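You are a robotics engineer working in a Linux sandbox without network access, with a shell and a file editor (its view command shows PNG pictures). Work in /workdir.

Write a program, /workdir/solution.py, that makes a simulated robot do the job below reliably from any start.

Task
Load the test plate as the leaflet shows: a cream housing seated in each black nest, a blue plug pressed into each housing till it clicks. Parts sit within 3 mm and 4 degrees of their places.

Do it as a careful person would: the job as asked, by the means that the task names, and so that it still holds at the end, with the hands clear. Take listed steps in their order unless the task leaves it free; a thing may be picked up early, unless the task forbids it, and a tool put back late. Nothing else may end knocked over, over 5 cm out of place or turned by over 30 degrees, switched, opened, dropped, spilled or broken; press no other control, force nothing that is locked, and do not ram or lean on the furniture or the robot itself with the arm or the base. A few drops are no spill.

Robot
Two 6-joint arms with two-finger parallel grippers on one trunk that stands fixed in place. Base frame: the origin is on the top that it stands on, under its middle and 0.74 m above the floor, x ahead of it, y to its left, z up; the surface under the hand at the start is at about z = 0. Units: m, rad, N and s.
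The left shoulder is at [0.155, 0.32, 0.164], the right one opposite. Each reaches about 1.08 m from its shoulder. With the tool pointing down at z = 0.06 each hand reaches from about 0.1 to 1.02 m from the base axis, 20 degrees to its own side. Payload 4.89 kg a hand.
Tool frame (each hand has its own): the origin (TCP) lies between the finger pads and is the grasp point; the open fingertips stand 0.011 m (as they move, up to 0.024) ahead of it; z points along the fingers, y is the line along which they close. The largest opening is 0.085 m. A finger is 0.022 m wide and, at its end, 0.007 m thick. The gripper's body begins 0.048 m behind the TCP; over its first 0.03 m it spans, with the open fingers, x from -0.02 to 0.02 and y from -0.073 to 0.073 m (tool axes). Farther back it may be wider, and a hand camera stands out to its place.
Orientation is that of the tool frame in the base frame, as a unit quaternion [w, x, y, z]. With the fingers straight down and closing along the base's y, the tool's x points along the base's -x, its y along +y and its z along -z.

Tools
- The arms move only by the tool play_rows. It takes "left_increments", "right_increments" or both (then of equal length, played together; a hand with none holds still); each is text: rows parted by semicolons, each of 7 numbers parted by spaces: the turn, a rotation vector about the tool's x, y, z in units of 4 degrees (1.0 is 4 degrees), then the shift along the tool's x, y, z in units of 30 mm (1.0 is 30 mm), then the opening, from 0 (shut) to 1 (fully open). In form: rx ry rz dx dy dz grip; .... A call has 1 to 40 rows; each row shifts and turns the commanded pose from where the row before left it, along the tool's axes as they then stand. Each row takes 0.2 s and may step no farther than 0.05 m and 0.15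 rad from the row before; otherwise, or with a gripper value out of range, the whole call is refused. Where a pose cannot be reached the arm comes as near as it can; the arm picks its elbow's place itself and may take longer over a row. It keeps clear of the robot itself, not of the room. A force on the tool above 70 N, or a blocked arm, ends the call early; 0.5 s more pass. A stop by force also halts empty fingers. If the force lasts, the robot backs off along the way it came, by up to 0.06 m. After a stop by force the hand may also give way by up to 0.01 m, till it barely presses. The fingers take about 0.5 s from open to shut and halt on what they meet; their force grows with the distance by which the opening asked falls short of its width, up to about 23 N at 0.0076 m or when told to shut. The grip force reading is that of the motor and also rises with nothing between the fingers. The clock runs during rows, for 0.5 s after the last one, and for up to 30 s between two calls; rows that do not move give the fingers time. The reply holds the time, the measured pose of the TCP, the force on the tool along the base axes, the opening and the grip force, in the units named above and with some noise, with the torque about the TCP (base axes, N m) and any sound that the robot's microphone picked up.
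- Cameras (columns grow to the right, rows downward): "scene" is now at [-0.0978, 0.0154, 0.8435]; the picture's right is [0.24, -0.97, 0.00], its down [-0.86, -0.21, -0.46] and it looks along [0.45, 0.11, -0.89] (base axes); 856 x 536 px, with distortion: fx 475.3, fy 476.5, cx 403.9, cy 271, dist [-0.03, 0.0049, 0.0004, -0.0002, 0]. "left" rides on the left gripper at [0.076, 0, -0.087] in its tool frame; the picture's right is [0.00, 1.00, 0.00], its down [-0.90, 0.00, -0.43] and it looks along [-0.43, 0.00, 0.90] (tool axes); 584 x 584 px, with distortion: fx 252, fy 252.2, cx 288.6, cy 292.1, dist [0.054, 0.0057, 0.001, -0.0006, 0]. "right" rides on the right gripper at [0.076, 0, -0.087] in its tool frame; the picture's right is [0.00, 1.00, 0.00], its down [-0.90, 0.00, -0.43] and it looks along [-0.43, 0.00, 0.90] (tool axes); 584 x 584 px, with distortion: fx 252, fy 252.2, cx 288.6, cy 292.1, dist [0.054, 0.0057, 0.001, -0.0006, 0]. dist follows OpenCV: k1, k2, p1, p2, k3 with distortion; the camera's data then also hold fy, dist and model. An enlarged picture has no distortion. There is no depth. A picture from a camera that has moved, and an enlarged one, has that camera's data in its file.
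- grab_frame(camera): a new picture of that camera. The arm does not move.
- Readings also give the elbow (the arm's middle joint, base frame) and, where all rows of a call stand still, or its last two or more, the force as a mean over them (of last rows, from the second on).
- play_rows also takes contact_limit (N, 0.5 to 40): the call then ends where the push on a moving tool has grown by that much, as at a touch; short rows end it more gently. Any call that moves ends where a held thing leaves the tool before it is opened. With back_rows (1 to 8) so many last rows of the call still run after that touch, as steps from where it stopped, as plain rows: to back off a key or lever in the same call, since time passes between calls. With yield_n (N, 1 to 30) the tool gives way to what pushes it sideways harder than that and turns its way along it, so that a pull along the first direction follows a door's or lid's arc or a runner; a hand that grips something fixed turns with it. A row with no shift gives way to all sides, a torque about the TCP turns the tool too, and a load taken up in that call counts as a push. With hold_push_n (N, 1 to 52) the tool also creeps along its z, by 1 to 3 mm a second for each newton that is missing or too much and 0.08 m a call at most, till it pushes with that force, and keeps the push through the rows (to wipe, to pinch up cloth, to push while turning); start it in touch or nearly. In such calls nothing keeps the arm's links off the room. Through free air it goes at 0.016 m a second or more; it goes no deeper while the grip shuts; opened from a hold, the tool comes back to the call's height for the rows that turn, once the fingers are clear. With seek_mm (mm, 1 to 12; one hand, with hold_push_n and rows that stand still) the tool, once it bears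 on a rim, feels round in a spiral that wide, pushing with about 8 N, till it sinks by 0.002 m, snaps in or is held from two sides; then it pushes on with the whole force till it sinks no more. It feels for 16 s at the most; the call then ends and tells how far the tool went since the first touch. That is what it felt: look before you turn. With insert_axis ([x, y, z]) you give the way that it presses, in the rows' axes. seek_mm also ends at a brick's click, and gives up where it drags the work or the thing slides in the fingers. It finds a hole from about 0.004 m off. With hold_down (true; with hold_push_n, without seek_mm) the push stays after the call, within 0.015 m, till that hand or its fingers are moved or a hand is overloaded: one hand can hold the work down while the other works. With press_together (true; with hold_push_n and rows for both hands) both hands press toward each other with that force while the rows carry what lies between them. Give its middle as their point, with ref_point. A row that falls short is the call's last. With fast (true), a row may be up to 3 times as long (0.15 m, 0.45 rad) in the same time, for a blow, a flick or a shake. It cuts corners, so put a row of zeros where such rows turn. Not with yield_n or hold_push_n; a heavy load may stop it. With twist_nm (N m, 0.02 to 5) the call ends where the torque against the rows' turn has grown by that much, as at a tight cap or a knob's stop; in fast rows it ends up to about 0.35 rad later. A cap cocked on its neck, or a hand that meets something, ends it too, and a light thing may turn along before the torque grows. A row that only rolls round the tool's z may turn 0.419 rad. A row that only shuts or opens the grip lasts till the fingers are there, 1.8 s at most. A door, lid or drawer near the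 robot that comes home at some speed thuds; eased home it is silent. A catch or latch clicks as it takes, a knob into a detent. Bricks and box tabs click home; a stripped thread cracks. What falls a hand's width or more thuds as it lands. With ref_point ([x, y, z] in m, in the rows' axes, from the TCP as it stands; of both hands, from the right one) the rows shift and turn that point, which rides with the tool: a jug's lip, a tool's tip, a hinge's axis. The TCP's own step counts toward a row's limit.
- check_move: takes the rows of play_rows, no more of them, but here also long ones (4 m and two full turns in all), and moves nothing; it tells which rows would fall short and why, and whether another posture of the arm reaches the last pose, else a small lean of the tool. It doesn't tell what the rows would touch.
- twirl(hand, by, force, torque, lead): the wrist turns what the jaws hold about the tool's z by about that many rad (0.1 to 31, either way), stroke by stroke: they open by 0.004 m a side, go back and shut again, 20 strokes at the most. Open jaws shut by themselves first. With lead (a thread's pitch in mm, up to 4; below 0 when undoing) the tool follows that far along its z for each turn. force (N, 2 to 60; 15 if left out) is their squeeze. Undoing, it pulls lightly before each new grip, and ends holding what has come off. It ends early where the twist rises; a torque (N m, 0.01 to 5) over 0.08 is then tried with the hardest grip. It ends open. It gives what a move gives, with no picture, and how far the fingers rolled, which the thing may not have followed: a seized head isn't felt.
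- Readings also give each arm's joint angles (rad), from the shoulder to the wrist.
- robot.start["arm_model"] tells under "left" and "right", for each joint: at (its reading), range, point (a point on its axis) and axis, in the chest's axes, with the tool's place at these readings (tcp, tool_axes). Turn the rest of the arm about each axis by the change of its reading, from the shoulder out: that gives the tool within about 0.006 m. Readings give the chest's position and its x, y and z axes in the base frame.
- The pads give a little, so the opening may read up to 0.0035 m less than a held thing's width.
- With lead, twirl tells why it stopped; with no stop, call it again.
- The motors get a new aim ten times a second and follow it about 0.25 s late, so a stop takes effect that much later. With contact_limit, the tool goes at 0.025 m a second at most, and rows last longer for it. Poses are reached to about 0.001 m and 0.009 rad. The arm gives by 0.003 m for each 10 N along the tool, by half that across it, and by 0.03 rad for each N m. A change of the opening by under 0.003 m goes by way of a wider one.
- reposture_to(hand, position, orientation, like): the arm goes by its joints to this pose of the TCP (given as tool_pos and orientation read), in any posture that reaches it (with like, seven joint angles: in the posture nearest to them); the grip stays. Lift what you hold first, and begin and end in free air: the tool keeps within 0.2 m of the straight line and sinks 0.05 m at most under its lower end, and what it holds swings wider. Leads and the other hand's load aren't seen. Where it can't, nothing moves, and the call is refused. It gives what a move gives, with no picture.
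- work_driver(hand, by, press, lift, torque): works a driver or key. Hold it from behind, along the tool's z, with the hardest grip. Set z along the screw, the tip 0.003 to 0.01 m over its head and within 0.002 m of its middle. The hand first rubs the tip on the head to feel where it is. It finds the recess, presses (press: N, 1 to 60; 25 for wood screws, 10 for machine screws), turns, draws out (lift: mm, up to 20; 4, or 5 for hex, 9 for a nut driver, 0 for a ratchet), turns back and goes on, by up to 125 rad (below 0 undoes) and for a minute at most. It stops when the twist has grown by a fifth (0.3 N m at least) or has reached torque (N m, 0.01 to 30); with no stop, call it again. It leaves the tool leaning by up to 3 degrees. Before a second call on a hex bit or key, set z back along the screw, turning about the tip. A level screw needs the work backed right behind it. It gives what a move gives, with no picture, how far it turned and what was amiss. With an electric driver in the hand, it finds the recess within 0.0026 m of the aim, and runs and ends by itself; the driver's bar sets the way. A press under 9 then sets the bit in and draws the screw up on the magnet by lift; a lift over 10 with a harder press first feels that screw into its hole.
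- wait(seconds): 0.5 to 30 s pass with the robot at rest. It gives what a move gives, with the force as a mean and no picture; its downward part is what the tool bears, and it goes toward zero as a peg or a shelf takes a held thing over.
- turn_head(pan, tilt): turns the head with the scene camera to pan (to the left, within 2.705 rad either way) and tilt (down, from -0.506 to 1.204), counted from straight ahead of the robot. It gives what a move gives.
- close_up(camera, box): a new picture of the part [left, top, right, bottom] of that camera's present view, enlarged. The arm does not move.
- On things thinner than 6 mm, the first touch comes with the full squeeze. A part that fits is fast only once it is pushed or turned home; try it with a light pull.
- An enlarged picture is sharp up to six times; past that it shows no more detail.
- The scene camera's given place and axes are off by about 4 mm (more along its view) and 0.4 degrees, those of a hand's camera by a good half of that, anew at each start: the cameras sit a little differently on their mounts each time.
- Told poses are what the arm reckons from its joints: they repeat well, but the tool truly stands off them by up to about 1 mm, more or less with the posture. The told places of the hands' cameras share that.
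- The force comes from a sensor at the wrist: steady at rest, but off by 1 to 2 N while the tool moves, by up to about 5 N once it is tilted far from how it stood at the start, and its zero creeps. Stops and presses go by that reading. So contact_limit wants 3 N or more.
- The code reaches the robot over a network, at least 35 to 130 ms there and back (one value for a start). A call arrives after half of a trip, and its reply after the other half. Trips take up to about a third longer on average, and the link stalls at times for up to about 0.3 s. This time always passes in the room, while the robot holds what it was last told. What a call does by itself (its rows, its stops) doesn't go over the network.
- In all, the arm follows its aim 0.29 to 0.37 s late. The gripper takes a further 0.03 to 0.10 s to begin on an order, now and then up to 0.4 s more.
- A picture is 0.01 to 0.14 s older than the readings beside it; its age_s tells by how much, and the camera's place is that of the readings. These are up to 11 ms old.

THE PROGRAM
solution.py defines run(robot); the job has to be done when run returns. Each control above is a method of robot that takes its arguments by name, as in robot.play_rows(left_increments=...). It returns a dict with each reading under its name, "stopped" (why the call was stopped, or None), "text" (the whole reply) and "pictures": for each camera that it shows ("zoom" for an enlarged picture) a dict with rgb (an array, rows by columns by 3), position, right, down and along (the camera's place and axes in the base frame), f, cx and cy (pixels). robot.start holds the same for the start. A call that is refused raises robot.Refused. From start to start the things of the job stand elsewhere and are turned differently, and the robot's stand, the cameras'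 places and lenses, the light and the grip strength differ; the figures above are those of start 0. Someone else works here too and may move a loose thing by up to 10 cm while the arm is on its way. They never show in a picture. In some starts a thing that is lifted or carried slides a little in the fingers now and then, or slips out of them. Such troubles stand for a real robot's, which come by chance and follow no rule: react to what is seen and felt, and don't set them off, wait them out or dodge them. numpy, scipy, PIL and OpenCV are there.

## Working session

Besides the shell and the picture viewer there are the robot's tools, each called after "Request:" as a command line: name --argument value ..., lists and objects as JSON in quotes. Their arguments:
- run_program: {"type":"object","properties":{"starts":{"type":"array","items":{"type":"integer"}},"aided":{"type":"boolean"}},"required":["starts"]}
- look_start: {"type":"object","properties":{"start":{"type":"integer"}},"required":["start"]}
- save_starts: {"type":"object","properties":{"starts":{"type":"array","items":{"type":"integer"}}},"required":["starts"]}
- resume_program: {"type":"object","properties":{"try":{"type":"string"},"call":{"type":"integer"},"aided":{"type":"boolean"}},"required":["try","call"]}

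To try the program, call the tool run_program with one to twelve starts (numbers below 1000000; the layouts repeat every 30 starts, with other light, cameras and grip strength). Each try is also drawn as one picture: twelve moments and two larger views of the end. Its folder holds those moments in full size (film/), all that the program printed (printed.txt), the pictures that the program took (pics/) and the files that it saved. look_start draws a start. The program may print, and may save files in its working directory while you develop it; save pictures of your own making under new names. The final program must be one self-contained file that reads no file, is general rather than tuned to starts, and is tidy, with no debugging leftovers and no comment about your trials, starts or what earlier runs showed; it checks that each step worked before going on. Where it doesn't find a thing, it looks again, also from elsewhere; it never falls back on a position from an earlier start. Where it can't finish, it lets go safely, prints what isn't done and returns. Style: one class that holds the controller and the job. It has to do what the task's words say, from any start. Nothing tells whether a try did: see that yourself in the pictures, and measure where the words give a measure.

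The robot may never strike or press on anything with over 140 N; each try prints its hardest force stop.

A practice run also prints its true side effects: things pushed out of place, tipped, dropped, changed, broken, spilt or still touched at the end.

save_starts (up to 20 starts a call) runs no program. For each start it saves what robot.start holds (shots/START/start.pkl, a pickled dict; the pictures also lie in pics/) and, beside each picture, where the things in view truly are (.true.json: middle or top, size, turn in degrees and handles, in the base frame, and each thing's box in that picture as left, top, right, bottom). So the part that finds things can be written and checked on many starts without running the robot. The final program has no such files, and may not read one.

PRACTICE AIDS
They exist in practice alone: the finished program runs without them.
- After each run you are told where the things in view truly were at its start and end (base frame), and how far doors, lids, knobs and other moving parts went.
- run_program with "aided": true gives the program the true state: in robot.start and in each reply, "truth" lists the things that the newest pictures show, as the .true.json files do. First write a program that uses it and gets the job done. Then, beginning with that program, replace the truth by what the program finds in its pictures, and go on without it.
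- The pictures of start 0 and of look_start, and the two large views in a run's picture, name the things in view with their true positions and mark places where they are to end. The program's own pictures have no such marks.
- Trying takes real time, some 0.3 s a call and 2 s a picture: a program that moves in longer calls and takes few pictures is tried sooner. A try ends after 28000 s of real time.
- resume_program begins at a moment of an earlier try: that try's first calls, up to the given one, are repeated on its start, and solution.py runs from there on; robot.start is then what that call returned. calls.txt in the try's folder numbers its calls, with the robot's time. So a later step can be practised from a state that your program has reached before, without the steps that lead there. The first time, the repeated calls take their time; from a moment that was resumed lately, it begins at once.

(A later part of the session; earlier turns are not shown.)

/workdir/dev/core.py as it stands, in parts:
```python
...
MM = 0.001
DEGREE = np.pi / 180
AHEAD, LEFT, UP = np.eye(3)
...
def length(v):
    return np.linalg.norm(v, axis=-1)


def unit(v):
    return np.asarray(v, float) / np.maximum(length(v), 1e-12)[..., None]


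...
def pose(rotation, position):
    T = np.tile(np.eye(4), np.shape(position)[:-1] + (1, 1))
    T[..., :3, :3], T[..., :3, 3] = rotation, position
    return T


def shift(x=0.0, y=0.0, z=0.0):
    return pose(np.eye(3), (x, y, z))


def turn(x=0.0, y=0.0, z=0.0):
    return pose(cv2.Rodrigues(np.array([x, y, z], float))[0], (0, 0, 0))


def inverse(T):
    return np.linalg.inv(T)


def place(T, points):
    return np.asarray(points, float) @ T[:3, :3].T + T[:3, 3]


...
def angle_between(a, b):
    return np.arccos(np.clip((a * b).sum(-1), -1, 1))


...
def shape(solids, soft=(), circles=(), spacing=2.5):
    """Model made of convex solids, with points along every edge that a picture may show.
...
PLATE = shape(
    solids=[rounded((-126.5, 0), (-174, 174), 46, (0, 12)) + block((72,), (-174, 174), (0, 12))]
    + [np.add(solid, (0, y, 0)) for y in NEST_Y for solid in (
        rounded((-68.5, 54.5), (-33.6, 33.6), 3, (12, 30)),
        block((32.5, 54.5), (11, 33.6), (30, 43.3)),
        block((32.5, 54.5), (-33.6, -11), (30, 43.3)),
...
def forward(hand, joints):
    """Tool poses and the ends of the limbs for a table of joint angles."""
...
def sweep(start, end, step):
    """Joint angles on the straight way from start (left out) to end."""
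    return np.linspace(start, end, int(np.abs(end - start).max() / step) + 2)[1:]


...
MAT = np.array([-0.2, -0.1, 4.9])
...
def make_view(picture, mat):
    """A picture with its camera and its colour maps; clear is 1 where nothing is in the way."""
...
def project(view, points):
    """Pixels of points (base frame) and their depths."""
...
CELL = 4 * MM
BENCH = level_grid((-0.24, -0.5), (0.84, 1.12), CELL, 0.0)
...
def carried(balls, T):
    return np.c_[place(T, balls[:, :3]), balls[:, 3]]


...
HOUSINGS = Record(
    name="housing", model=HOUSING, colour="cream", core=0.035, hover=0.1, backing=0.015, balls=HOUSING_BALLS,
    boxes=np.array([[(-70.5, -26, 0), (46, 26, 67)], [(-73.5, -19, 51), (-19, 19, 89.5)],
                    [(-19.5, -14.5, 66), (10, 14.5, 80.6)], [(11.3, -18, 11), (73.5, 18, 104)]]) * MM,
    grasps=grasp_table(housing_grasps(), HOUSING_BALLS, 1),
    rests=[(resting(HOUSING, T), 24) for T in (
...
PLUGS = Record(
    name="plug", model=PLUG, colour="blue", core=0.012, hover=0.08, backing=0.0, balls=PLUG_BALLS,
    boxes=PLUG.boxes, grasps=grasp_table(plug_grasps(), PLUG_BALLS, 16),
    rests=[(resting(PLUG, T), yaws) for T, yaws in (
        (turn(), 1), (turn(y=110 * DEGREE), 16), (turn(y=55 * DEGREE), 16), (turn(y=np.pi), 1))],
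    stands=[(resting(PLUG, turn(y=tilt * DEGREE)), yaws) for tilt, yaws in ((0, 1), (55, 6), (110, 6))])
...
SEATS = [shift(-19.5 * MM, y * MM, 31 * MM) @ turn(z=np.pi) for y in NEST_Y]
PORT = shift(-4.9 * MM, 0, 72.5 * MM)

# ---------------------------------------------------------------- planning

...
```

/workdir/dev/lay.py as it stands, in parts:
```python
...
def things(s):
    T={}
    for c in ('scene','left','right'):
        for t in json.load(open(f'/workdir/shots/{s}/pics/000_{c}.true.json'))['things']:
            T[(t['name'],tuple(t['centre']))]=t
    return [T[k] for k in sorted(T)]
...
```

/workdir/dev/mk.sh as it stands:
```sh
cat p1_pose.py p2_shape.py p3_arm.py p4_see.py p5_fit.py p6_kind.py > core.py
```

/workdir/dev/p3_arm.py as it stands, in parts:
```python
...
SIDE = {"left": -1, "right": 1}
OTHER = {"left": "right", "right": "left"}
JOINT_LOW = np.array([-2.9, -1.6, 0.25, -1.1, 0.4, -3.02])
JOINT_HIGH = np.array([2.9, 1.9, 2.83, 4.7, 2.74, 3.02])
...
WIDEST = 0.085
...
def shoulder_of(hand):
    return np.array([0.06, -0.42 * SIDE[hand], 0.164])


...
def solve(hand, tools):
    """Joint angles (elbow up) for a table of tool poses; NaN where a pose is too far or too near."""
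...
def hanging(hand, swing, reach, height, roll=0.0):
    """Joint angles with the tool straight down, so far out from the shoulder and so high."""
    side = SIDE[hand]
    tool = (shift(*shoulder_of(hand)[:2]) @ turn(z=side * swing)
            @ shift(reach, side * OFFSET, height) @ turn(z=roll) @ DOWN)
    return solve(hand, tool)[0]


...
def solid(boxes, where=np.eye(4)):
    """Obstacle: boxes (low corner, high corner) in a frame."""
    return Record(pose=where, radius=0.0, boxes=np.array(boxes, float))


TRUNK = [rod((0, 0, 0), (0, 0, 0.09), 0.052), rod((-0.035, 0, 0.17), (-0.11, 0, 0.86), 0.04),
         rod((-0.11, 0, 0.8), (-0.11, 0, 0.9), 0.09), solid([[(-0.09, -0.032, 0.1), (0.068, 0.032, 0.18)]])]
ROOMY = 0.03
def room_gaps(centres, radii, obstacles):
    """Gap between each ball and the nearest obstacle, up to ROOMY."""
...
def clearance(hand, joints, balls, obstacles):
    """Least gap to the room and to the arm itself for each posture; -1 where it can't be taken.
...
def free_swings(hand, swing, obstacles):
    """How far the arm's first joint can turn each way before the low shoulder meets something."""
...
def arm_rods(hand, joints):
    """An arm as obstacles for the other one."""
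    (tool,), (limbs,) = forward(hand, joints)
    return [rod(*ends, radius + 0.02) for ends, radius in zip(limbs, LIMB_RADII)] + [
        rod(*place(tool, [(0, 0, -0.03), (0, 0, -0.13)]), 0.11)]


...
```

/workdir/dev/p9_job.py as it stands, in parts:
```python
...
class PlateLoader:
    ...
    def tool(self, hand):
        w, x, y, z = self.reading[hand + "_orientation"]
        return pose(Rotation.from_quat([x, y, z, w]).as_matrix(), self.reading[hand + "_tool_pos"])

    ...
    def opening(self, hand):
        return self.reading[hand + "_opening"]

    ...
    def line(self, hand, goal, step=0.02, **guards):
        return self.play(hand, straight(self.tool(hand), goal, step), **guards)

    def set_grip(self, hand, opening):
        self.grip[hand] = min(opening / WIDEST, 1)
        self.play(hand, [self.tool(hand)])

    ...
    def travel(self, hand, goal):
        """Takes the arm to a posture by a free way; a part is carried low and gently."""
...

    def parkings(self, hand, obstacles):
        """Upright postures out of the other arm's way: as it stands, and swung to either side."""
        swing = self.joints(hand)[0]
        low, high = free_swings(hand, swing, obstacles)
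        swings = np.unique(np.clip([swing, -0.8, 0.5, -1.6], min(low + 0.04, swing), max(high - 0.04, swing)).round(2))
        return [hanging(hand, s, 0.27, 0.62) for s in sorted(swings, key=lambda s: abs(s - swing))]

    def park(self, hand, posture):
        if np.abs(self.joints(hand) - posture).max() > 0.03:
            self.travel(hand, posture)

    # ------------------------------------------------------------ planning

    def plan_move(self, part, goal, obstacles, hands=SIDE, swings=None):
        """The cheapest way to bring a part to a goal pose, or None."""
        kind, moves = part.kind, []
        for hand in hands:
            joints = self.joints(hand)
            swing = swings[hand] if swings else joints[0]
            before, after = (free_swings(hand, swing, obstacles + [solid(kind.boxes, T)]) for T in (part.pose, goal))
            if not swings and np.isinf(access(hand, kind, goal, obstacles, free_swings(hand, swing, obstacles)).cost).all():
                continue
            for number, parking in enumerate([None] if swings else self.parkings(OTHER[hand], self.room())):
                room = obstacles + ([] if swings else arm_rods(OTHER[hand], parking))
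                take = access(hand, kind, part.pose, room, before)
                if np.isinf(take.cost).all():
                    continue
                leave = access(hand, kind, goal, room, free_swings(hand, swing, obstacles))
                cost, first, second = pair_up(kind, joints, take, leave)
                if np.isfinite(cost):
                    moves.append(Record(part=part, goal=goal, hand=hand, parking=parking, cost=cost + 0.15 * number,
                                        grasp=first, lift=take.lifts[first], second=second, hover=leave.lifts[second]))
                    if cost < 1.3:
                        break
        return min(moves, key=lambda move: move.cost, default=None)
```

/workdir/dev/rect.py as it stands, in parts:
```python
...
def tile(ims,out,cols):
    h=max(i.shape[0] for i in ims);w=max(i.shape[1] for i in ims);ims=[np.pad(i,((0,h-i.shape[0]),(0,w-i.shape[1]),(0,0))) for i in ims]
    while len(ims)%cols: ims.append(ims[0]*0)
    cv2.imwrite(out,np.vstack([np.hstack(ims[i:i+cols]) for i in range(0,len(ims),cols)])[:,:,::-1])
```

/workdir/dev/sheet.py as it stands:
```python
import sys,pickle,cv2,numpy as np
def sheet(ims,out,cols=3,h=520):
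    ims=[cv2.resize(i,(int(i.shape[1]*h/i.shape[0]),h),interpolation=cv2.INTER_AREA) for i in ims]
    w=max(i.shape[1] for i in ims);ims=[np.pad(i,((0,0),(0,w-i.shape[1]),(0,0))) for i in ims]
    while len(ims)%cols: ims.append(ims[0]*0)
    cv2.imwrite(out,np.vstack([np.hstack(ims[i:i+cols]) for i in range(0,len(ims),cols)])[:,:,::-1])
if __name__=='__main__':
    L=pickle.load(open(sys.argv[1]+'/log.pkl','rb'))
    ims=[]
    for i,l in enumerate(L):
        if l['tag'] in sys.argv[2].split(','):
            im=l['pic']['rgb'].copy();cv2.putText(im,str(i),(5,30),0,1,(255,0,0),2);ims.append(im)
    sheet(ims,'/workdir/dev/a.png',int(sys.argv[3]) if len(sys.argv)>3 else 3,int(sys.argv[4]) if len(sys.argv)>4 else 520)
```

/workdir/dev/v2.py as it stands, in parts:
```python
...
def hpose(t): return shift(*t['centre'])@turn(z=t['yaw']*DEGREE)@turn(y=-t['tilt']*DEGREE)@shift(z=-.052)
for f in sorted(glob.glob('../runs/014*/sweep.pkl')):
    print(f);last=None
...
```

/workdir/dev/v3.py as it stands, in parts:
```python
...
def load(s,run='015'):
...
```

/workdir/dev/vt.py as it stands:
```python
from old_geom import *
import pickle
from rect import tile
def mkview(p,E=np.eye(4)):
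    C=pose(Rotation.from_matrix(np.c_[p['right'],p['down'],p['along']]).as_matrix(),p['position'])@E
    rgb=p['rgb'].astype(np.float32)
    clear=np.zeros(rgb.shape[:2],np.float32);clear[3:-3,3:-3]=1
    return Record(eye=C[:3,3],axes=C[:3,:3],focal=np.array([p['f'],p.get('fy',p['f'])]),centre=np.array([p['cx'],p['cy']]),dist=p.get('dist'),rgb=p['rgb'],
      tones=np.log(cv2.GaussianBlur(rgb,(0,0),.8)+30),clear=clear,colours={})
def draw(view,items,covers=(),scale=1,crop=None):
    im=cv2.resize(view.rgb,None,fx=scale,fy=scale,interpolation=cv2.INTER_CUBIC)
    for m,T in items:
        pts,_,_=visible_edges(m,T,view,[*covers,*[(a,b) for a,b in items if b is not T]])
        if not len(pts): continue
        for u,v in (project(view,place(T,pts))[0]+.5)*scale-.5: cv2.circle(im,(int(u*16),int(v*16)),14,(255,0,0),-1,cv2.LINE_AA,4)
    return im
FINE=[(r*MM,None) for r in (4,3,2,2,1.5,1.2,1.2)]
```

```bash
cd /workdir/dev; python - <<'E'
s=open('p6_kind.py').read()
i=s.index('# ---------------------------------------------------------------- planning')
open('p6_kind.py','w').write(s[:i])
E
cat > p7_plan.py <<'E'
# ---------------------------------------------------------------- planning

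def floor(height):
    return solid([[(-2, -2, -1), (2, 2, height)]])


def obstacles_of(parts):
    return [solid(part.kind.boxes, part.pose) for part in parts]


def parkings(hand, swing, obstacles):
    """Upright postures out of the other arm's way: as the arm stands, then swung to either side."""
    low, high = free_swings(hand, swing, obstacles)
    others = np.clip([-0.8, -1.6, 0.6], min(low + 0.04, swing), max(high - 0.04, swing))
    return [hanging(hand, s, 0.27, 0.62) for s in [swing, *(s for s in np.unique(others) if abs(s - swing) > 0.1)]]


def access(hand, kind, T, obstacles, swings, wanted=True):
    """What each wanted grasp costs this arm on a part at T (infinite where it fails), with its postures.

    The open hand has to get in and out along its own axis, and the part has to come up, either
    straight or back along the hand.
    """
    grasps = kind.grasps
    tools = T @ grasps.tool
    lean = angle_between(tools[:, :3, 2], -UP)

    def narrow(gaps, poses, balls, room):
        alive = np.flatnonzero(gaps > 2 * MM)
        joints, gaps = solve(hand, poses[alive]), gaps.copy()
        joints[(joints[:, 0] < swings[0]) | (joints[:, 0] > swings[1])] = np.nan
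        gaps[alive] = np.minimum(gaps[alive], clearance(hand, joints, balls[alive], room))
        return gaps

    gaps = np.where(wanted & (lean < 63 * DEGREE), ROOMY, -1)
    gaps = narrow(gaps, tools, grasps.shut, obstacles + [floor(0)])
    gaps = narrow(gaps, tools, grasps.shut[:, -1:], [solid(kind.boxes, T)])
    for back in np.linspace(0, kind.hover, 4):
        gaps = narrow(gaps, tools @ shift(z=-back), grasps.open, obstacles + [floor(0)])
    gaps = narrow(gaps, shift(z=0.025) @ tools, grasps.shut, obstacles)
    raised = shift(z=0.025) @ T @ shift(x=kind.backing) @ grasps.tool
    lifts = np.array([shift(z=0.03) @ raised, raised @ shift(z=-0.04)])
    room = np.array([narrow(gaps, lift, grasps.loaded, obstacles + [floor(0.02)]) for lift in lifts])
    gaps, joints = room.max(0), np.nan_to_num(solve(hand, tools))
    strain = np.maximum(0.25 - np.minimum(joints - JOINT_LOW, JOINT_HIGH - joints), 0).sum(1)
    cost = 1.2 * lean ** 2 + 0.4 * lean + 2 * strain + 0.003 / np.maximum(gaps, MM)
    return Record(cost=np.where(gaps > 2 * MM, cost, np.inf), joints=joints,
                  lifts=lifts[room.argmax(0), np.arange(len(tools))])


def plan_moves(part, goals, obstacles, postures, hands=SIDE):
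    """Ways to bring a part to one of the goal poses, the cheapest first.

    The obstacles leave the part out; postures tells how both arms stand. A plug may be taken at
    one spin and left at another.
    """
    kind, moves = part.kind, []
    own = obstacles_of([part])

    def by_spin(table):
        return table.reshape(kind.grasps.spins, -1, *table.shape[1:])

    for hand in hands:
        other, present = OTHER[hand], postures[hand]
        before, after = (free_swings(hand, present[0], room) for room in (obstacles + own, obstacles))
        for number, parking in enumerate(parkings(other, postures[other][0], obstacles + own)):
            room = obstacles + arm_rods(other, parking)
            take = access(hand, kind, part.pose, room, before)
            outset = by_spin(take.cost + kind.grasps.cost + part.doubts + 0.05 * length(take.joints - present))
            wanted = np.tile(np.isfinite(outset).any(0), kind.grasps.spins)
            for goal in goals if wanted.any() else []:
                leave = access(hand, kind, goal, room, after, wanted)
                costs = outset[:, None] + by_spin(leave.cost) + 0.15 * (number > 0)
                costs += 0.08 * length(by_spin(take.joints)[:, None] - by_spin(leave.joints))
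                *spins, grasp = np.unravel_index(costs.argmin(), costs.shape)
                first, second = np.multiply(spins, costs.shape[2]) + grasp
                if np.isfinite(costs.min()):
                    moves.append(Record(
                        part=part, goal=goal, hand=hand, cost=costs.min(), first=first, second=second,
                        lift=take.lifts[first], hover=leave.lifts[second],
                        postures={hand: leave.joints[second], other: parking}))
            if any(move.hand == hand and move.cost < 1.6 for move in moves):
                break
    return sorted(moves, key=lambda move: move.cost)


E
echo 'cat p1_pose.py p2_shape.py p3_arm.py p4_see.py p5_fit.py p6_kind.py p7_plan.py > core.py' > mk.sh; sh mk.sh
python - <<'E'
s=open('/workdir/dev/p9_job.py').read()
i=s.index('    def parkings(self')
s=s[:i]+'''    def park(self, hand, posture):
        if np.abs(self.joints(hand) - posture).max() > 0.03:
            self.travel(hand, posture)

    # ------------------------------------------------------------ choosing

    def loose(self, kind=None):
        return [part for part in self.parts if part.nest is None and kind in (None, part.kind)]

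    def home(self, kind, nest):
        return next((part for part in self.parts if part.kind is kind and part.nest == nest), None)

    def open_places(self):
        """The places still to fill, in the leaflet's order: (kind of part, nest)."""
        return [(kind, nest) for kind in (HOUSINGS, PLUGS) for nest in range(3) if not self.home(kind, nest)]

    def place_of(self, kind, nest):
        if kind is HOUSINGS:
            return self.plate @ SEATS[nest]
        housing = self.home(HOUSINGS, nest)
        return (housing.pose if housing else self.plate @ SEATS[nest]) @ PORT

    def moves_now(self, part, goals, hands=SIDE):
        return plan_moves(part, goals, self.room(part), {hand: self.joints(hand) for hand in SIDE}, hands)

    def moves_later(self, part, postures, filled):
        """Ways to bring a part to its next place once some more places are filled."""
        waiting = [place for place in self.open_places() if place not in filled and place[0] is part.kind]
        done = [other for other in self.parts if other.nest is not None]
        done += [Record(kind=kind, pose=self.place_of(kind, nest)) for kind, nest in filled]
        goals = [self.place_of(*place) for place in waiting[:3 if part.kind is PLUGS else 1]]
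        return plan_moves(part, goals, TRUNK + self.fixtures + obstacles_of(done), postures)

    def free_stands(self, part, stand, headings):
        """Poses on bare mat near the plate, clear of all things and of the low shoulders."""
        kind = part.kind
        spare = ndimage.distance_transform_edt(self.bare) * CELL
        spots = BENCH[::10, ::10][spare[::10, ::10] > 0.03]
        spots = spots[np.min([length((spots - shoulder_of(hand))[:, :2]) for hand in SIDE], 0) > 0.3]
        poses = []
        for spot in spots[np.argsort(length(spots - place(self.plate, (-0.1, 0, 0))))]:
            if any(length(spot - T[:3, 3]) < 0.07 and len(poses) > 3 * headings for T in poses):
                continue
            for yaw in np.arange(headings) * 2 * np.pi / headings:
                T = shift(*spot) @ turn(z=yaw) @ stand
                balls = carried(kind.balls, T)
                column, row = np.clip((balls[:, :2] - BENCH[0, 0, :2]) / CELL, 0, np.array(spare.shape[::-1]) - 1).T
                if ((spare[row.astype(int), column.astype(int)] > balls[:, 3] + 0.012).all()
                        and room_gaps(balls[:, :3], balls[:, 3], self.room(part)).min() >= ROOMY):
                    poses.append(T)
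            if len(poses) >= max(20, 8 * headings):
                break
        return poses

    def plan_setting_down(self, part):
        """A move that stands a part where it can be taken at any time, or at least stands it better."""
        kind = part.kind
        housings = [place for place in self.open_places() if place[0] is HOUSINGS]
        filled = housings if kind is PLUGS else housings[:-1]
        for number, (stand, headings) in enumerate(kind.stands):
            if number and angle_between(part.pose[2, :3], stand[2, :3]) < 0.4:
                break
            for move in self.moves_now(part, self.free_stands(part, stand, headings))[:12]:
                there = Record(kind=kind, pose=move.goal, doubts=0)
                if number or any(later.cost < 2.6 for later in self.moves_later(there, move.postures, filled)):
                    return Record(**vars(move), nest=None)
        return None

    def choose_move(self):
        """The next move: the next place is filled unless that would shut another part in."""
        kind, nest = place = self.open_places()[0]
        options = [self.moves_now(part, [self.place_of(kind, nest)]) for part in self.loose(kind)]
        options = sorted((moves[0] for moves in options if moves), key=lambda move: move.cost)
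        best, awkward = None, self.loose(kind) + [part for part in self.loose() if part.kind is not kind]
        for move in options:
            shut_in = [part for part in self.loose() if kind is HOUSINGS and part is not move.part
                       and not any(later.cost < 3.5 for later in self.moves_later(part, move.postures, [place]))]
            if best is None or len(shut_in) < len(awkward):
                best, awkward = Record(**vars(move), nest=nest), shut_in
            if not shut_in:
                break
        for part in sorted(awkward, key=lambda part: part.handled):
            move = self.plan_setting_down(part) if part.handled < 4 else None
            if move:
                return move
        return best
'''
open('/workdir/dev/p9_job.py','w').write(s)
E
cat > t2.py <<'E'
exec(open('core.py').read());exec(open('p9_job.py').read())
import pickle,time,sys,glob
from lay import things
PL={0:(.304,.064),7:(.305,.114)}
for k,v in {(.355,.114):(1,8,9,10,18,21,23,26,27),(.355,.514):(2,28,29),(.355,.064):(3,13,20,24),(.305,.364):(4,14,15,22),(.355,.414):(5,6,11,17,19,25),(.355,.164):(12,16)}.items():
    for s in v: PL[s]=k
def hpose(t): return shift(*t['centre'])@turn(z=t['yaw']*DEGREE)@turn(y=-t['tilt']*DEGREE)@shift(z=-.052)
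class Fake:
    def __init__(s,st): s.start=st
class Dry(PlateLoader):
    def play(self,hand,poses,**g):
        T=poses[-1];r=dict(self.reading);r[hand+'_tool_pos']=T[:3,3];x,y,z,w=Rotation.from_matrix(T[:3,:3]).as_quat();r[hand+'_orientation']=[w,x,y,z]
        r[hand+'_opening']=self.grip[hand]*WIDEST;self.reading=r;self.n=getattr(self,'n',0)+len(poses);return True
def world(s):
    st=pickle.load(open(f'/workdir/shots/{s}/start.pkl','rb'));J=Dry(Fake(st));T=things(s)
    if s==28: T=T+[dict(name='test plug',centre=[.2,.41,.013],tilt=0)]
    if s==20: T=T+[dict(name='valve housing',centre=[.307,.379,.06],yaw=-90,tilt=0)]
    P=J.plate=shift(*PL[s]);L=[t for t in T if t['name']=='leaflet' and abs(t['centre'][1]-P[1,3])<.3]
    L=shift(*L[0]['centre'][:2])@turn(z=(L[0]['yaw']+90)*DEGREE)@shift(-.0965) if L else P@shift(.16)
    J.fixtures=fixtures_of(P,L,P[0,3]+.39)
    for t in T:
        if t['name']=='valve housing': J.parts.append(Record(kind=HOUSINGS,pose=hpose(t),nest=None,doubts=0,handled=0))
        if t['name']=='test plug': J.parts.append(Record(kind=PLUGS,pose=shift(*t['centre'])@turn(x=t['tilt']*DEGREE)@shift(z=-.013),nest=None,doubts=0,handled=0))
    R=BENCH-P[:3,3];x,y=R[...,0],R[...,1]
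    J.bare=(x>-.42)&(x<.12)&(y<.42)&(y>-.33)&~((x>-.13)&(abs(y)<.18))&~((abs(x+.03)<.11)&(abs(y+.25)<.06))&~((abs(x+.02)<.17)&(abs(y-.3)<.1))
    for p in J.parts: J.bare&=length((BENCH-p.pose[:3,3])[...,:2])>(.08 if p.kind is HOUSINGS else .02)
    return J
def fixtures_of(plate,leaflet,wall):
    y=plate[1,3]-.38
    return [solid(PLATE.boxes,plate),solid([[(-.003,-.215,0),(.005,.215,.305)]],leaflet@turn(y=np.arctan2(150,264))),
            solid([[(wall,-2,0),(2,2,2)],[(plate[0,3]-.2,-2,0),(2,y,.14)],[(wall-.25,-2,0),(2,y,.28)]])]
def dry(J,s):
    t0=time.time();o=[]
    for h in SIDE:
        J.line(h,shift(z=.4-J.tool(h)[2,3])@J.tool(h))
    for n in range(14):
        if not J.open_places(): break
        m=J.choose_move()
        if m is None: o.append('NONE');break
        p,h,g=m.part,m.hand,m.part.kind.grasps
        lean=lambda T:round(angle_between(T[:3,2],-UP)/DEGREE)
        G=p.pose@g.tool[m.first];G2=m.goal@g.tool[m.second]
        o.append(f"{h[0].upper()}{p.kind.name[0]}({p.pose[0,3]*1000:.0f},{p.pose[1,3]*1000:.0f})>{m.nest if m.nest is not None else tuple(np.round(m.goal[:2,3]*1000).astype(int).tolist())}:{lean(G)}/{m.cost:.1f}")
        try:
            J.park(OTHER[h],m.postures[OTHER[h]]);J.set_grip(h,g.opening[m.first])
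            J.travel(h,solve(h,G@shift(z=-p.kind.hover))[0]);J.set_grip(h,g.width[m.first]);J.line(h,m.lift)
            J.held=Record(hand=h,part=p,pose=inverse(g.tool[m.first]),width=0)
            J.travel(h,solve(h,m.hover)[0]);J.held=None;p.pose=m.goal;p.nest=m.nest;p.handled+=1
            J.set_grip(h,g.opening[m.first]);J.line(h,G2@shift(z=-p.kind.hover))
        except RuntimeError as e: o.append('!!'+str(e));break
    print(s,' '.join(o),J.n,round(time.time()-t0),flush=True)
if __name__=='__main__':
    for s in map(int,sys.argv[1:]): dry(world(s),s)
E
export OMP_NUM_THREADS=1; (python t2.py 0 1 2 3 4 5 6 7 8 9 10 11 12 13 14 > a.log 2>&1 &  python t2.py 15 16 17 18 19 20 21 22 23 24 25 26 27 28 29 > b.log 2>&1; wait); cat a.log b.log
```

```text
0 Rh(104,216)>0:0/2.7 Lh(489,418)>1:7/0.7 Lh(307,367)>2:0/0.8 Lp(361,-152)>0:0/1.4 Lp(158,-5)>1:11/2.2 Lp(103,20)>2:22/2.5 316 16
1 Rh(179,219)>0:0/0.6 Lh(412,411)>1:0/0.5 Rh(218,420)>2:15/1.5 Rp(138,-71)>0:0/1.4 Lp(187,-180)>1:0/1.5 Lp(544,-173)>2:0/1.5 326 28
2 Lh(127,666)>0:6/0.7 Lh(284,797)>1:0/0.9 Lp(218,363)>(69, 780):33/1.9 Lh(381,798)>2:0/0.6 Lp(456,344)>0:0/1.6 NONE 214 40
3 Rh(162,237)>0:0/0.7 Lh(461,368)>1:0/0.9 Lh(364,364)>2:0/0.5 Lp(422,-217)>0:2/1.4 Lp(497,-21)>1:0/1.5 Lp(482,97)>2:0/1.5 271 25
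4 Lh(229,657)>(28, 100):30/4.0 Lh(44,686)>0:21/1.3 Lh(326,648)>1:0/0.9 Lh(28,100)>2:60/4.2 Rp(133,260)>(120, 100):0/1.2 !!no free way for the right arm 269 41
5 Lh(419,701)>0:0/0.9 Lh(226,683)>1:0/1.0 Lh(322,692)>2:15/1.5 Lp(301,103)>0:0/1.5 Lp(513,161)>1:0/1.5 Rp(204,369)>2:11/2.1 295 22
6 Lh(175,552)>(40, 740):49/4.3 Lh(40,740)>0:0/0.7 Lh(221,727)>1:0/0.6 Lh(415,729)>2:0/0.6 Lp(489,234)>0:0/1.5 Lp(441,337)>1:16/2.0 Rp(145,258)>2:0/1.6 337 33
7 Lh(135,212)>0:0/1.3 Lh(380,432)>1:0/0.9 Lh(284,426)>2:15/1.4 Lp(401,-128)>0:0/1.4 Lp(190,-93)>1:0/1.5 Lp(162,62)>2:0/1.6 248 19
8 Rh(186,279)>0:5/0.7 Lh(432,417)>1:0/0.9 Rh(335,417)>2:0/0.6 Rp(310,-130)>0:0/1.4 Rp(141,84)>1:0/1.4 Rp(480,125)>2:11/1.6 290 19
9 Rh(359,408)>0:0/0.9 Rh(456,411)>1:15/1.1 Lh(123,260)>2:15/1.4 Rp(443,81)>0:11/1.8 Rp(213,10)>1:11/2.0 Rp(244,-69)>2:11/2.2 326 19
10 Rh(355,419)>0:0/0.9 Rh(452,421)>1:15/1.1 Rh(185,328)>2:6/1.1 Rp(332,-132)>0:1/1.4 Lp(125,-117)>1:0/1.5 Lp(77,56)>2:22/2.9 295 18
11 Lh(166,596)>0:15/2.1 Lh(342,727)>1:0/0.9 Lh(439,729)>2:0/0.5 Lp(200,135)>0:0/1.5 Lp(169,287)>1:22/2.6 NONE 234 19
12 Rh(181,176)>0:0/0.6 Lh(439,437)>1:0/0.9 !!no free way for the left arm 69 14
13 Rh(389,366)>0:0/0.9 Rh(482,341)>1:0/0.6 Rh(137,278)>2:19/2.0 Rp(163,-122)>0:0/1.5 Lp(148,-195)>1:0/1.5 Lp(489,-88)>2:0/1.4 287 19
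14 Lh(188,650)>(-92, 740):60/3.9 Lh(92,661)>0:15/1.0 Lp(79,198)>(-80, 140):11/1.1 Lp(417,320)>(120, 100):11/1.4 Lp(447,53)>(0, 100):11/1.1 Lp(-80,140)>(-80, 140):0/0.6 Lp(120,100)>(120, 100):0/0.5 Lp(0,100)>(0, 100):11/1.1 Lp(-80,140)>(-80, 140):0/0.6 Lp(120,100)>(120, 100):0/0.5 Lp(0,100)>(0, 100):11/1.1 Lp(-80,140)>(-80, 140):0/0.6 Lp(120,100)>(120, 100):0/0.5 Lp(0,100)>(0, 100):11/1.1 378 38
15 Lh(160,643)>0:15/1.0 Lh(534,706)>1:0/0.9 Lp(71,201)>(-80, 140):11/1.1 Lp(91,134)>(0, 100):11/1.1 Lp(-80,140)>(-80, 140):0/0.6 Lp(0,100)>(0, 100):11/1.1 Lp(-80,140)>(-80, 140):0/0.6 Lp(0,100)>(0, 100):11/1.1 Lp(-80,140)>(-80, 140):0/0.6 Lp(0,100)>(0, 100):11/1.1 NONE 226 28
16 Rh(193,290)>0:0/0.6 Lh(445,474)>1:0/0.9 Lh(348,467)>2:0/0.6 Lp(371,-108)>0:1/1.4 Lp(123,41)>1:0/1.5 Lp(471,213)>2:11/1.7 296 19
17 Lh(163,633)>0:6/0.9 Lp(212,419)>(40, 740):33/2.0 Lp(40,740)>(40, 740):33/1.7 Lp(40,740)>(40, 740):33/1.7 Lp(40,740)>(40, 740):33/1.7 Lh(348,714)>1:0/1.0 Lh(444,722)>2:0/0.5 Lp(454,393)>0:22/2.6 Lp(99,246)>1:22/2.6 NONE 285 30
18 Rh(153,168)>0:0/0.6 Lh(453,412)>1:0/0.9 Lh(356,414)>2:0/0.6 Lp(195,-51)>0:0/1.4 Lp(147,-127)>1:0/1.4 Lp(108,2)>2:22/2.4 285 21
19 Lh(208,702)>0:0/0.8 Lh(305,700)>1:0/0.9 Lh(402,698)>2:0/0.5 Lp(492,230)>0:0/1.5 Lp(330,228)>1:4/1.9 Rp(208,270)>2:11/2.0 290 30
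20 Rh(307,379)>0:0/0.9 Rh(404,379)>1:0/0.6 Rh(168,226)>2:11/1.0 Rp(385,-175)>0:0/1.4 Rp(245,-157)>1:0/1.5 Rp(463,-115)>2:13/1.6 261 18
21 Lh(429,404)>0:0/0.9 Rh(332,401)>1:0/0.6 Lh(477,207)>2:30/2.5 Lp(231,-188)>0:1/1.5 Lp(481,-15)>1:11/1.6 Lp(102,15)>2:22/2.5 344 29
22 Lh(108,637)>(-92, 740):60/3.9 Lh(203,652)>0:15/1.3 Lh(299,667)>1:0/1.1 Lp(116,261)>(-80, 140):22/1.5 Lp(121,139)>(80, 100):0/0.8 Lp(405,392)>(0, 100):22/1.9 Lp(-80,140)>(-80, 140):0/0.6 Lp(80,100)>(80, 100):0/0.6 Lp(0,100)>(0, 100):11/1.1 Lp(-80,140)>(-80, 140):0/0.6 Lp(80,100)>(80, 100):0/0.6 Lp(0,100)>(0, 100):11/1.1 Lp(-80,140)>(-80, 140):0/0.6 Lp(80,100)>(80, 100):0/0.6 403 30
23 Rh(130,186)>0:0/0.7 Lh(387,418)>1:0/0.9 Lp(74,-50)>(80, -100):33/1.9 Rh(290,425)>2:0/0.6 Rp(482,-174)>0:0/1.4 Rp(80,-100)>1:0/1.5 Rp(446,42)>2:11/1.7 369 25
24 Lh(83,148)>0:0/0.8 !!no free way for the left arm 16 14
25 Lh(109,650)>0:6/0.8 Lh(305,717)>1:0/0.9 Lh(401,706)>2:0/0.6 Lp(448,401)>0:11/1.9 Lp(196,260)>1:11/2.2 Rp(161,338)>2:11/2.0 277 16
26 Rh(200,240)>0:0/0.7 Rh(256,420)>1:0/0.9 Rh(353,420)>2:0/0.6 Rp(140,70)>0:0/1.4 Lp(507,-147)>1:0/1.5 Lp(441,50)>2:16/1.9 260 14
27 Rh(192,217)>0:0/0.7 Lh(461,423)>1:0/0.9 Lh(365,414)>2:0/0.5 Lp(345,-169)>0:0/1.4 Rp(98,-88)>1:0/1.5 Rp(324,-96)>2:5/1.5 285 16
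28 Lh(66,724)>0:6/0.6 Lh(254,796)>1:0/0.9 Lp(200,410)>(69, 860):33/1.9 Lh(351,793)>2:0/0.6 Lp(476,518)>0:11/1.9 Lp(449,380)>1:11/2.1 NONE 268 24
29 Lh(138,805)>0:6/0.5 Lh(327,815)>1:0/0.9 Lp(148,518)>(40, 740):33/2.5 Lp(40,740)>(40, 740):33/2.0 Lp(40,740)>(40, 740):33/2.0 Lp(40,740)>(40, 740):33/2.0 Lh(424,807)>2:0/0.6 Lp(441,491)>0:16/2.0 NONE 269 35
```

```bash
cd /workdir/dev; cat c1.py e7.py e8.py e9.py e10.py; for d in ../runs/012* ../runs/013* ../runs/014*; do echo $d; head -c 900 $d/printed.txt; echo; done
```

```text
from vt import *
from lay import things
np.set_printoptions(precision=2,suppress=True,linewidth=200)
def chroma(x):
    l=np.log(x.astype(np.float32)+8);return np.stack([l[...,0]-l[...,1],l[...,2]-l[...,1],l[...,1]],-1)
for s in range(0,30,2):
    d=pickle.load(open(f'../shots/{s}/start.pkl','rb'))
    for c in ('scene','left','right'):
        v=mkview(d['pictures'][c]);ch=chroma(cv2.GaussianBlur(v.rgb,(0,0),.7))
        g=(ch[...,0]<-.12)&(ch[...,1]<0.03)&(ch[...,1]>-.4)&(ch[...,2]>3.8)
        mat=np.median(ch[g],0);H=[];P=[]
        for t in things(s):
            if t['name']=='valve housing':
                p=np.array(t['centre'])+np.random.default_rng(0).uniform(-1,1,(60,3))*[.012,.012,.025]
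                x=sample(ch,project(v,p)[0][None])[0];x=x[x[:,2]>0]
                if len(x)>30 and -.5<np.median(x[:,1])<-.05 and np.median(x[:,0])>-.1:H.append(x)
            if t['name']=='test plug':
                x=sample(ch,project(v,np.array([t['centre']]))[0][None])[0]
                if x[0,1]>.3:P.append(x[0])
        H=np.vstack(H) if H else np.zeros((1,3))
        print(s,c[0],'mat',mat,'H',np.percentile(H[:,0],[10,50,90]),np.percentile(H[:,1],[10,50,90]),'P',np.mean(P,0) if P else '')
def run(robot):
    d=Dev(robot);h='right'
    def tru(tag='in'):
        d.shot(h,tag);t=min([t for t in d.log[-1]['truth'] if t['name']=='test plug'],key=lambda t:np.linalg.norm(t['centre']-d.T(h)[:3,3]));print('   ',t['centre'],t['yaw'],t['tilt'],t['foot_top_z']);return t
    def sh(m):
        r=d.r;print(m,r['t'],r[h+'_tool_pos'],'F',r[h+'_ft_force'],'op',r[h+'_opening'],r[h+'_gripper_force'],[l for l in r['text'].split('\n') if not l.startswith(('left','right','chest','head','t:'))])
    d.grip[h]=.5
    d.joint(h,down((.171,-.063,.15),0));t=tru();c=t['centre']
    d.line(h,down((c[0],c[1],.036),0));sh('at')
    d.setgrip(h,0);sh('closed');tru()
    d.line(h,down((c[0],c[1],.2),0));tru();d.shot(h,'held',d.T(h)[:3,3]+[0,0,-.02],.035)
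    P=np.array([.34,.0648,.1116+.036])
    d.joint(h,down(P+[0,0,.04],0));tru();d.shot(h,'held',d.T(h)[:3,3]+[0,0,-.04],.08)
    d.line(h,down(P+[0,0,.005],0));tru();d.shot(h,'held',d.T(h)[:3,3]+[0,0,-.03],.04)
    T=d.T(h)
    for i in range(14):
        d.play(h,[pose(p=(0,0,-.002))@d.T(h)]*3);sh(i);tru()
        if abs(d.r[h+'_ft_force'][2])>55: break
    d.shot(h,'held',d.T(h)[:3,3]+[0,0,-.03],.04)
    d.setgrip(h,.5);sh('open');tru()
    d.line(h,pose(p=(0,0,.08))@d.T(h));tru();d.shot(h,'held',P-[0,0,.03],.04)
    d.save()
import pickle
def run(robot):
    d=Base(robot)
    room=[solid([[(.4,-2,0),(2,2,.28)],[(-2,-2,-1),(2,2,.07)],[(.7,-2,0),(2,2,2)]])]
    def go(h,x,y,z,yaw,pitch=0):
        T=shift(x,y,z)@turn(z=yaw)@DOWN@turn(y=pitch);return d.travel(h,solve(h,T)[0],room)
    for h in SIDE:
        T=d.tool(h);d.line(h,shift(-max(0,T[0,3]-.55),0,.43-T[2,3])@T)
    go('right',.35,-.3,.45,0)
    d.shot('right','r0')
    go('left',.5,.42,.42,0,.2);d.shot('left','l0')
    go('left',.3,.8,.42,0,0);d.shot('left','l1')
    go('left',-.1,.9,.42,1.6,0);d.shot('scene','s')
    go('right',.25,.2,.42,0,0);d.shot('right','r1')
    go('right',.5,.0,.42,0,.2);d.shot('right','r2')
    pickle.dump(d.log,open('log.pkl','wb'))
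import pickle
def run(robot):
    d=Base(robot)
    room=[solid([[(.4,-2,0),(2,2,.28)],[(-2,-2,-1),(2,2,.03)],[(.7,-2,0),(2,2,2)],[(.2,0,0),(2,2,.14)]])]
    for h in SIDE:
        T=d.tool(h);d.line(h,shift(-max(0,T[0,3]-.55),0,.43-T[2,3])@T)
    c=np.array([.06,.3,.14])
    def look(e,c):
        z=unit(np.subtract(c,e));best=None
        for a in np.arange(24)*np.pi/12:
            x=unit(np.cross(z,UP+.01));T=pose(np.c_[x,np.cross(z,x),z],e)@turn(z=a)@turn(x=-.1)@inverse(CAMERA)
            q=solve('right',T);g=clearance('right',q,gripper_balls(.085),room+TRUNK+d.others('right'))[0]
            if g>.012:
                cost=length(q[0]-solve('right',d.tool('right'))[0])
                if best is None or cost<best[0]: best=cost,q[0]
        if best is None: print('none',e);return
        d.travel('right',best[1],room);d.shot('right','sh')
    for e in [(.1,.0,.28),(.17,.02,.2),(.3,.1,.25),(.33,.2,.3),(.25,.25,.45),(.13,.1,.45)]: look(e,c)
    pickle.dump(d.log,open('log.pkl','wb'))
import pickle
def run(robot):
    d=Base(robot)
    room=[solid([[(.4,-2,0),(2,2,.28)],[(-2,-2,-1),(2,2,.03)],[(.7,-2,0),(2,2,2)]])]
    for h in SIDE:
        T=d.tool(h);d.line(h,shift(-max(0,T[0,3]-.55),0,.43-T[2,3])@T)
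    d.shot('scene','s')
    q=solve('left',d.tool('left'))[0];sg=-1 if q[0]>-1 else 1
    out=[];first=None;n=0
    def near(r):
        H=[t for t in r['truth'] if t['name']=='valve housing']
        return min(H,key=lambda t:np.hypot(t['centre'][0]-.06,t['centre'][1]-.42)) if H else None
    for i in range(60):
        q[0]+=sg*DEGREE*1.0
        ok=d.play('left',[forward('left',q)[0][0]])
        t=near(d.reading)
        if t is None or i%10==0: t=near(d.shot('scene','s'))
        out.append((d.reading['left_joint angles'],t,ok))
        if first is None: first=t
        if t and first and length(np.subtract(t['centre'],first['centre']))>.0015: n+=1
        if n>12 or not ok: break
    pickle.dump(out,open('sweep.pkl','wb'))
../runs/012_start36
short (np.float64(0.0023430749027719016), np.float64(0.00456540152029591)) t: 17.5
left_tool_pos: [-0.1002, 0.8983, 0.4184]
left_orientation: [-0.001, 0.717, -0.697, 0.002]
left_ft_force: [0.0, -0.2, 0.3]
left_mean force: [-0.59, -0.48, -0.03]
left_wrist_torque: [0.03, 0.0, 

../runs/012_start38

../runs/012_start40
short (np.float64(0.0024351591323771953), np.float64(0.0028663628560820103)) t: 16.1
left_tool_pos: [-0.101, 0.8987, 0.4218]
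left_orientation: [-0.001, 0.718, -0.697, -0.001]
left_ft_force: [0.5, 0.6, -0.3]
left_mean force: [-0.42, 0.26, -0.05]
left_wrist_torque: [-0.1, 0.07, 

../runs/012_start43

../runs/012_start44
short (np.float64(0.002465765601187543), np.float64(0.007399793923623059)) t: 22.5
left_tool_pos: [-0.0999, 0.8991, 0.4188]
left_orientation: [0.001, 0.716, -0.698, 0.001]
left_ft_force: [0.3, 0.9, 0.2]
left_mean force: [0.06, 0.77, 0.17]
left_wrist_torque: [-0.13, 0.04, 0.0

../runs/012_start46
STOP stopped in row 2 (left hand): the arm was blocked (upper arm on something outside); the commanded pose is now the measured one
short (np.float64(0.41641198349711317), np.float64(0.19664596017767808)) t: 9.2
left_tool_pos: [0.4997, 0.4346, 0.4187]
left_orientation: [-0.098, 0.002, 0.995, -0.005]
left_ft_force: [0.7, 0.8, -0.2]
left_wrist_torque: [-0.1, 0.13, 0.04]
left_opening: 0.0851
left_gripper_
STOP stopped in row 2 (left hand): the arm was blocked (upper arm on something outside); the commanded pose is now the measured one
short (np.float64(0.7554687683815922), np.float64(1.601391378476943)) t: 10.2
left_tool_pos: [0.5005, 0.4416, 0.4185]
left_orientation: [-0.098, -0.004, 0.995, -0.005]
left_ft_force: [0.5, -0.2, -0.1]
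left_wrist_torque: [0.0, 0.09, 0.0]
left_opening: 0.0851
left_gripper
short (np.float64(0.009893937537704425), np.float64(3.5280050696768637e-16)) t: 14.0
left_t
../runs/013_start37

../runs/014_start39

../runs/014_start40

../runs/014_start43

../runs/014_start46
STOP stopped in row 2 (left hand): the arm was blocked (upper arm on something outside); the commanded pose is now the measured one
```

```bash
cd /workdir/dev; python - <<'E'
exec(open('core.py').read())
import pickle,glob
np.set_printoptions(precision=3,suppress=True,linewidth=200)
for d in sorted(glob.glob('../runs/014*')):
    o=pickle.load(open(d+'/sweep.pkl','rb'));print(d,len(o));f=o[0][1]
    for q,t,ok in o:
        if t and f and (length(np.subtract(t['centre'],f['centre']))>.0005 or not ok): print('  ',round(q[0],3),np.round(q[1],2),t['centre'],t['yaw'],t['tilt'],ok)
    print('  first',f and (f['centre'],f['yaw'],f['tilt']),o[0][0][0],o[-1][0][0])
from sheet import sheet
L=pickle.load(open('../runs/013_start37/log.pkl','rb'))
ims=[]
for l in L:
    v=make_view(l['pic'],MAT);im=l['pic']['rgb'].copy()
    limbs=forward('left',solve('left',l['T']['left']))[1][0]
    for r,c in ((.06,(255,0,0)),(.078,(255,255,0))):
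        a,b=limbs[1];ball=unit(np.random.default_rng(0).normal(size=(800,3)))
        px,_=project(v,np.vstack([a+r*ball,b+r*ball]));cv2.polylines(im,[cv2.convexHull(px.astype(np.int32))],True,c,1)
    ims.append(im)
sheet(ims,'a.png',3,520)
E
```

```text
../runs/014_start39 23
   -0.166 0.02 [0.124, 0.261, 0.052] -106.0 0 True
   -0.182 0.02 [0.125, 0.261, 0.052] -107.0 1 True
   -0.201 0.02 [0.127, 0.262, 0.052] -108.0 2 True
   -0.218 0.02 [0.129, 0.262, 0.052] -107.0 3 True
   -0.234 0.01 [0.132, 0.263, 0.052] -107.0 4 True
   -0.253 0.02 [0.134, 0.264, 0.052] -106.0 5 True
   -0.269 0.02 [0.137, 0.264, 0.052] -105.0 6 True
   -0.293 0.01 [0.14, 0.265, 0.052] -105.0 7 True
   -0.305 0.02 [0.142, 0.265, 0.051] -105.0 8 True
   -0.323 0.02 [0.145, 0.265, 0.051] -104.0 10 True
   -0.34 0.02 [0.147, 0.266, 0.051] -104.0 11 True
   -0.358 0.02 [0.149, 0.267, 0.051] -104.0 11 True
   -0.374 0.02 [0.151, 0.268, 0.051] -104.0 11 True
   -0.394 0.02 [0.154, 0.269, 0.051] -103.0 11 True
  first ([0.123, 0.26, 0.052], -105.0, 0) -0.009 -0.394
../runs/014_start40 21
   -0.131 0.02 [0.19, 0.332, 0.057] -140.0 6 True
   -0.148 0.02 [0.192, 0.332, 0.057] -140.0 6 True
   -0.168 0.02 [0.194, 0.333, 0.057] -141.0 6 True
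   -0.183 0.02 [0.196, 0.333, 0.057] -142.0 6 True
   -0.201 0.02 [0.198, 0.334, 0.057] -142.0 6 True
   -0.218 0.02 [0.2, 0.335, 0.057] -142.0 6 True
   -0.236 0.02 [0.202, 0.336, 0.057] -142.0 6 True
   -0.257 0.02 [0.205, 0.337, 0.057] -143.0 6 True
   -0.271 0.02 [0.207, 0.337, 0.057] -143.0 6 True
   -0.29 0.02 [0.209, 0.338, 0.057] -143.0 6 True
   -0.304 0.02 [0.211, 0.339, 0.057] -144.0 6 True
   -0.328 0.02 [0.214, 0.34, 0.057] -144.0 6 True
   -0.339 0.02 [0.215, 0.341, 0.057] -144.0 6 True
   -0.361 0.01 [0.218, 0.342, 0.057] -145.0 6 True
  first ([0.189, 0.332, 0.057], -139.0, 6) -0.009 -0.361
../runs/014_start43 35
   -0.115 0.16 [0.131, 0.276, 0.051] 18.0 11 True
   -0.133 0.16 [0.133, 0.277, 0.051] 19.0 11 True
   -0.148 0.16 [0.136, 0.278, 0.051] 20.0 11 True
   -0.166 0.16 [0.138, 0.279, 0.051] 21.0 11 True
   -0.185 0.16 [0.141, 0.28, 0.051] 21.0 11 True
   -0.202 0.16 [0.143, 0.281, 0.051] 22.0 11 True
   -0.218 0.16 [0.145, 0.283, 0.051] 22.0 11 True
   -0.237 0.16 [0.148, 0.284, 0.051] 23.0 11 True
   -0.255 0.16 [0.15, 0.285, 0.051] 24.0 11 True
   -0.271 0.16 [0.153, 0.286, 0.051] 24.0 12 True
   -0.29 0.16 [0.155, 0.288, 0.052] 24.0 12 True
   -0.307 0.16 [0.158, 0.29, 0.052] 25.0 12 True
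   -0.325 0.16 [0.16, 0.291, 0.052] 26.0 12 True
  first ([0.128, 0.275, 0.051], 18.0, 11) 0.271 -0.325
../runs/014_start46 18
   -0.08 0.02 [0.194, 0.29, 0.052] -169.0 0 True
   -0.099 0.02 [0.195, 0.29, 0.052] -169.0 0 True
   -0.115 0.02 [0.197, 0.291, 0.052] -169.0 0 True
   -0.131 0.02 [0.199, 0.292, 0.052] -169.0 0 True
   -0.15 0.02 [0.201, 0.294, 0.052] -169.0 0 True
   -0.169 0.02 [0.203, 0.295, 0.052] -168.0 0 True
   -0.185 0.02 [0.205, 0.297, 0.052] -168.0 0 True
   -0.202 0.02 [0.207, 0.299, 0.052] -167.0 0 True
   -0.218 0.02 [0.209, 0.301, 0.052] -167.0 0 True
   -0.237 0.02 [0.21, 0.302, 0.052] -167.0 0 True
   -0.257 0.02 [0.211, 0.302, 0.052] -167.0 1 True
   -0.271 0.02 [0.212, 0.303, 0.052] -168.0 2 True
   -0.291 0.02 [0.212, 0.303, 0.052] -169.0 2 True
   -0.302 0.02 [0.212, 0.304, 0.052] -169.0 2 False
  first ([0.193, 0.29, 0.052], -168.0, 0) -0.01 -0.302
```

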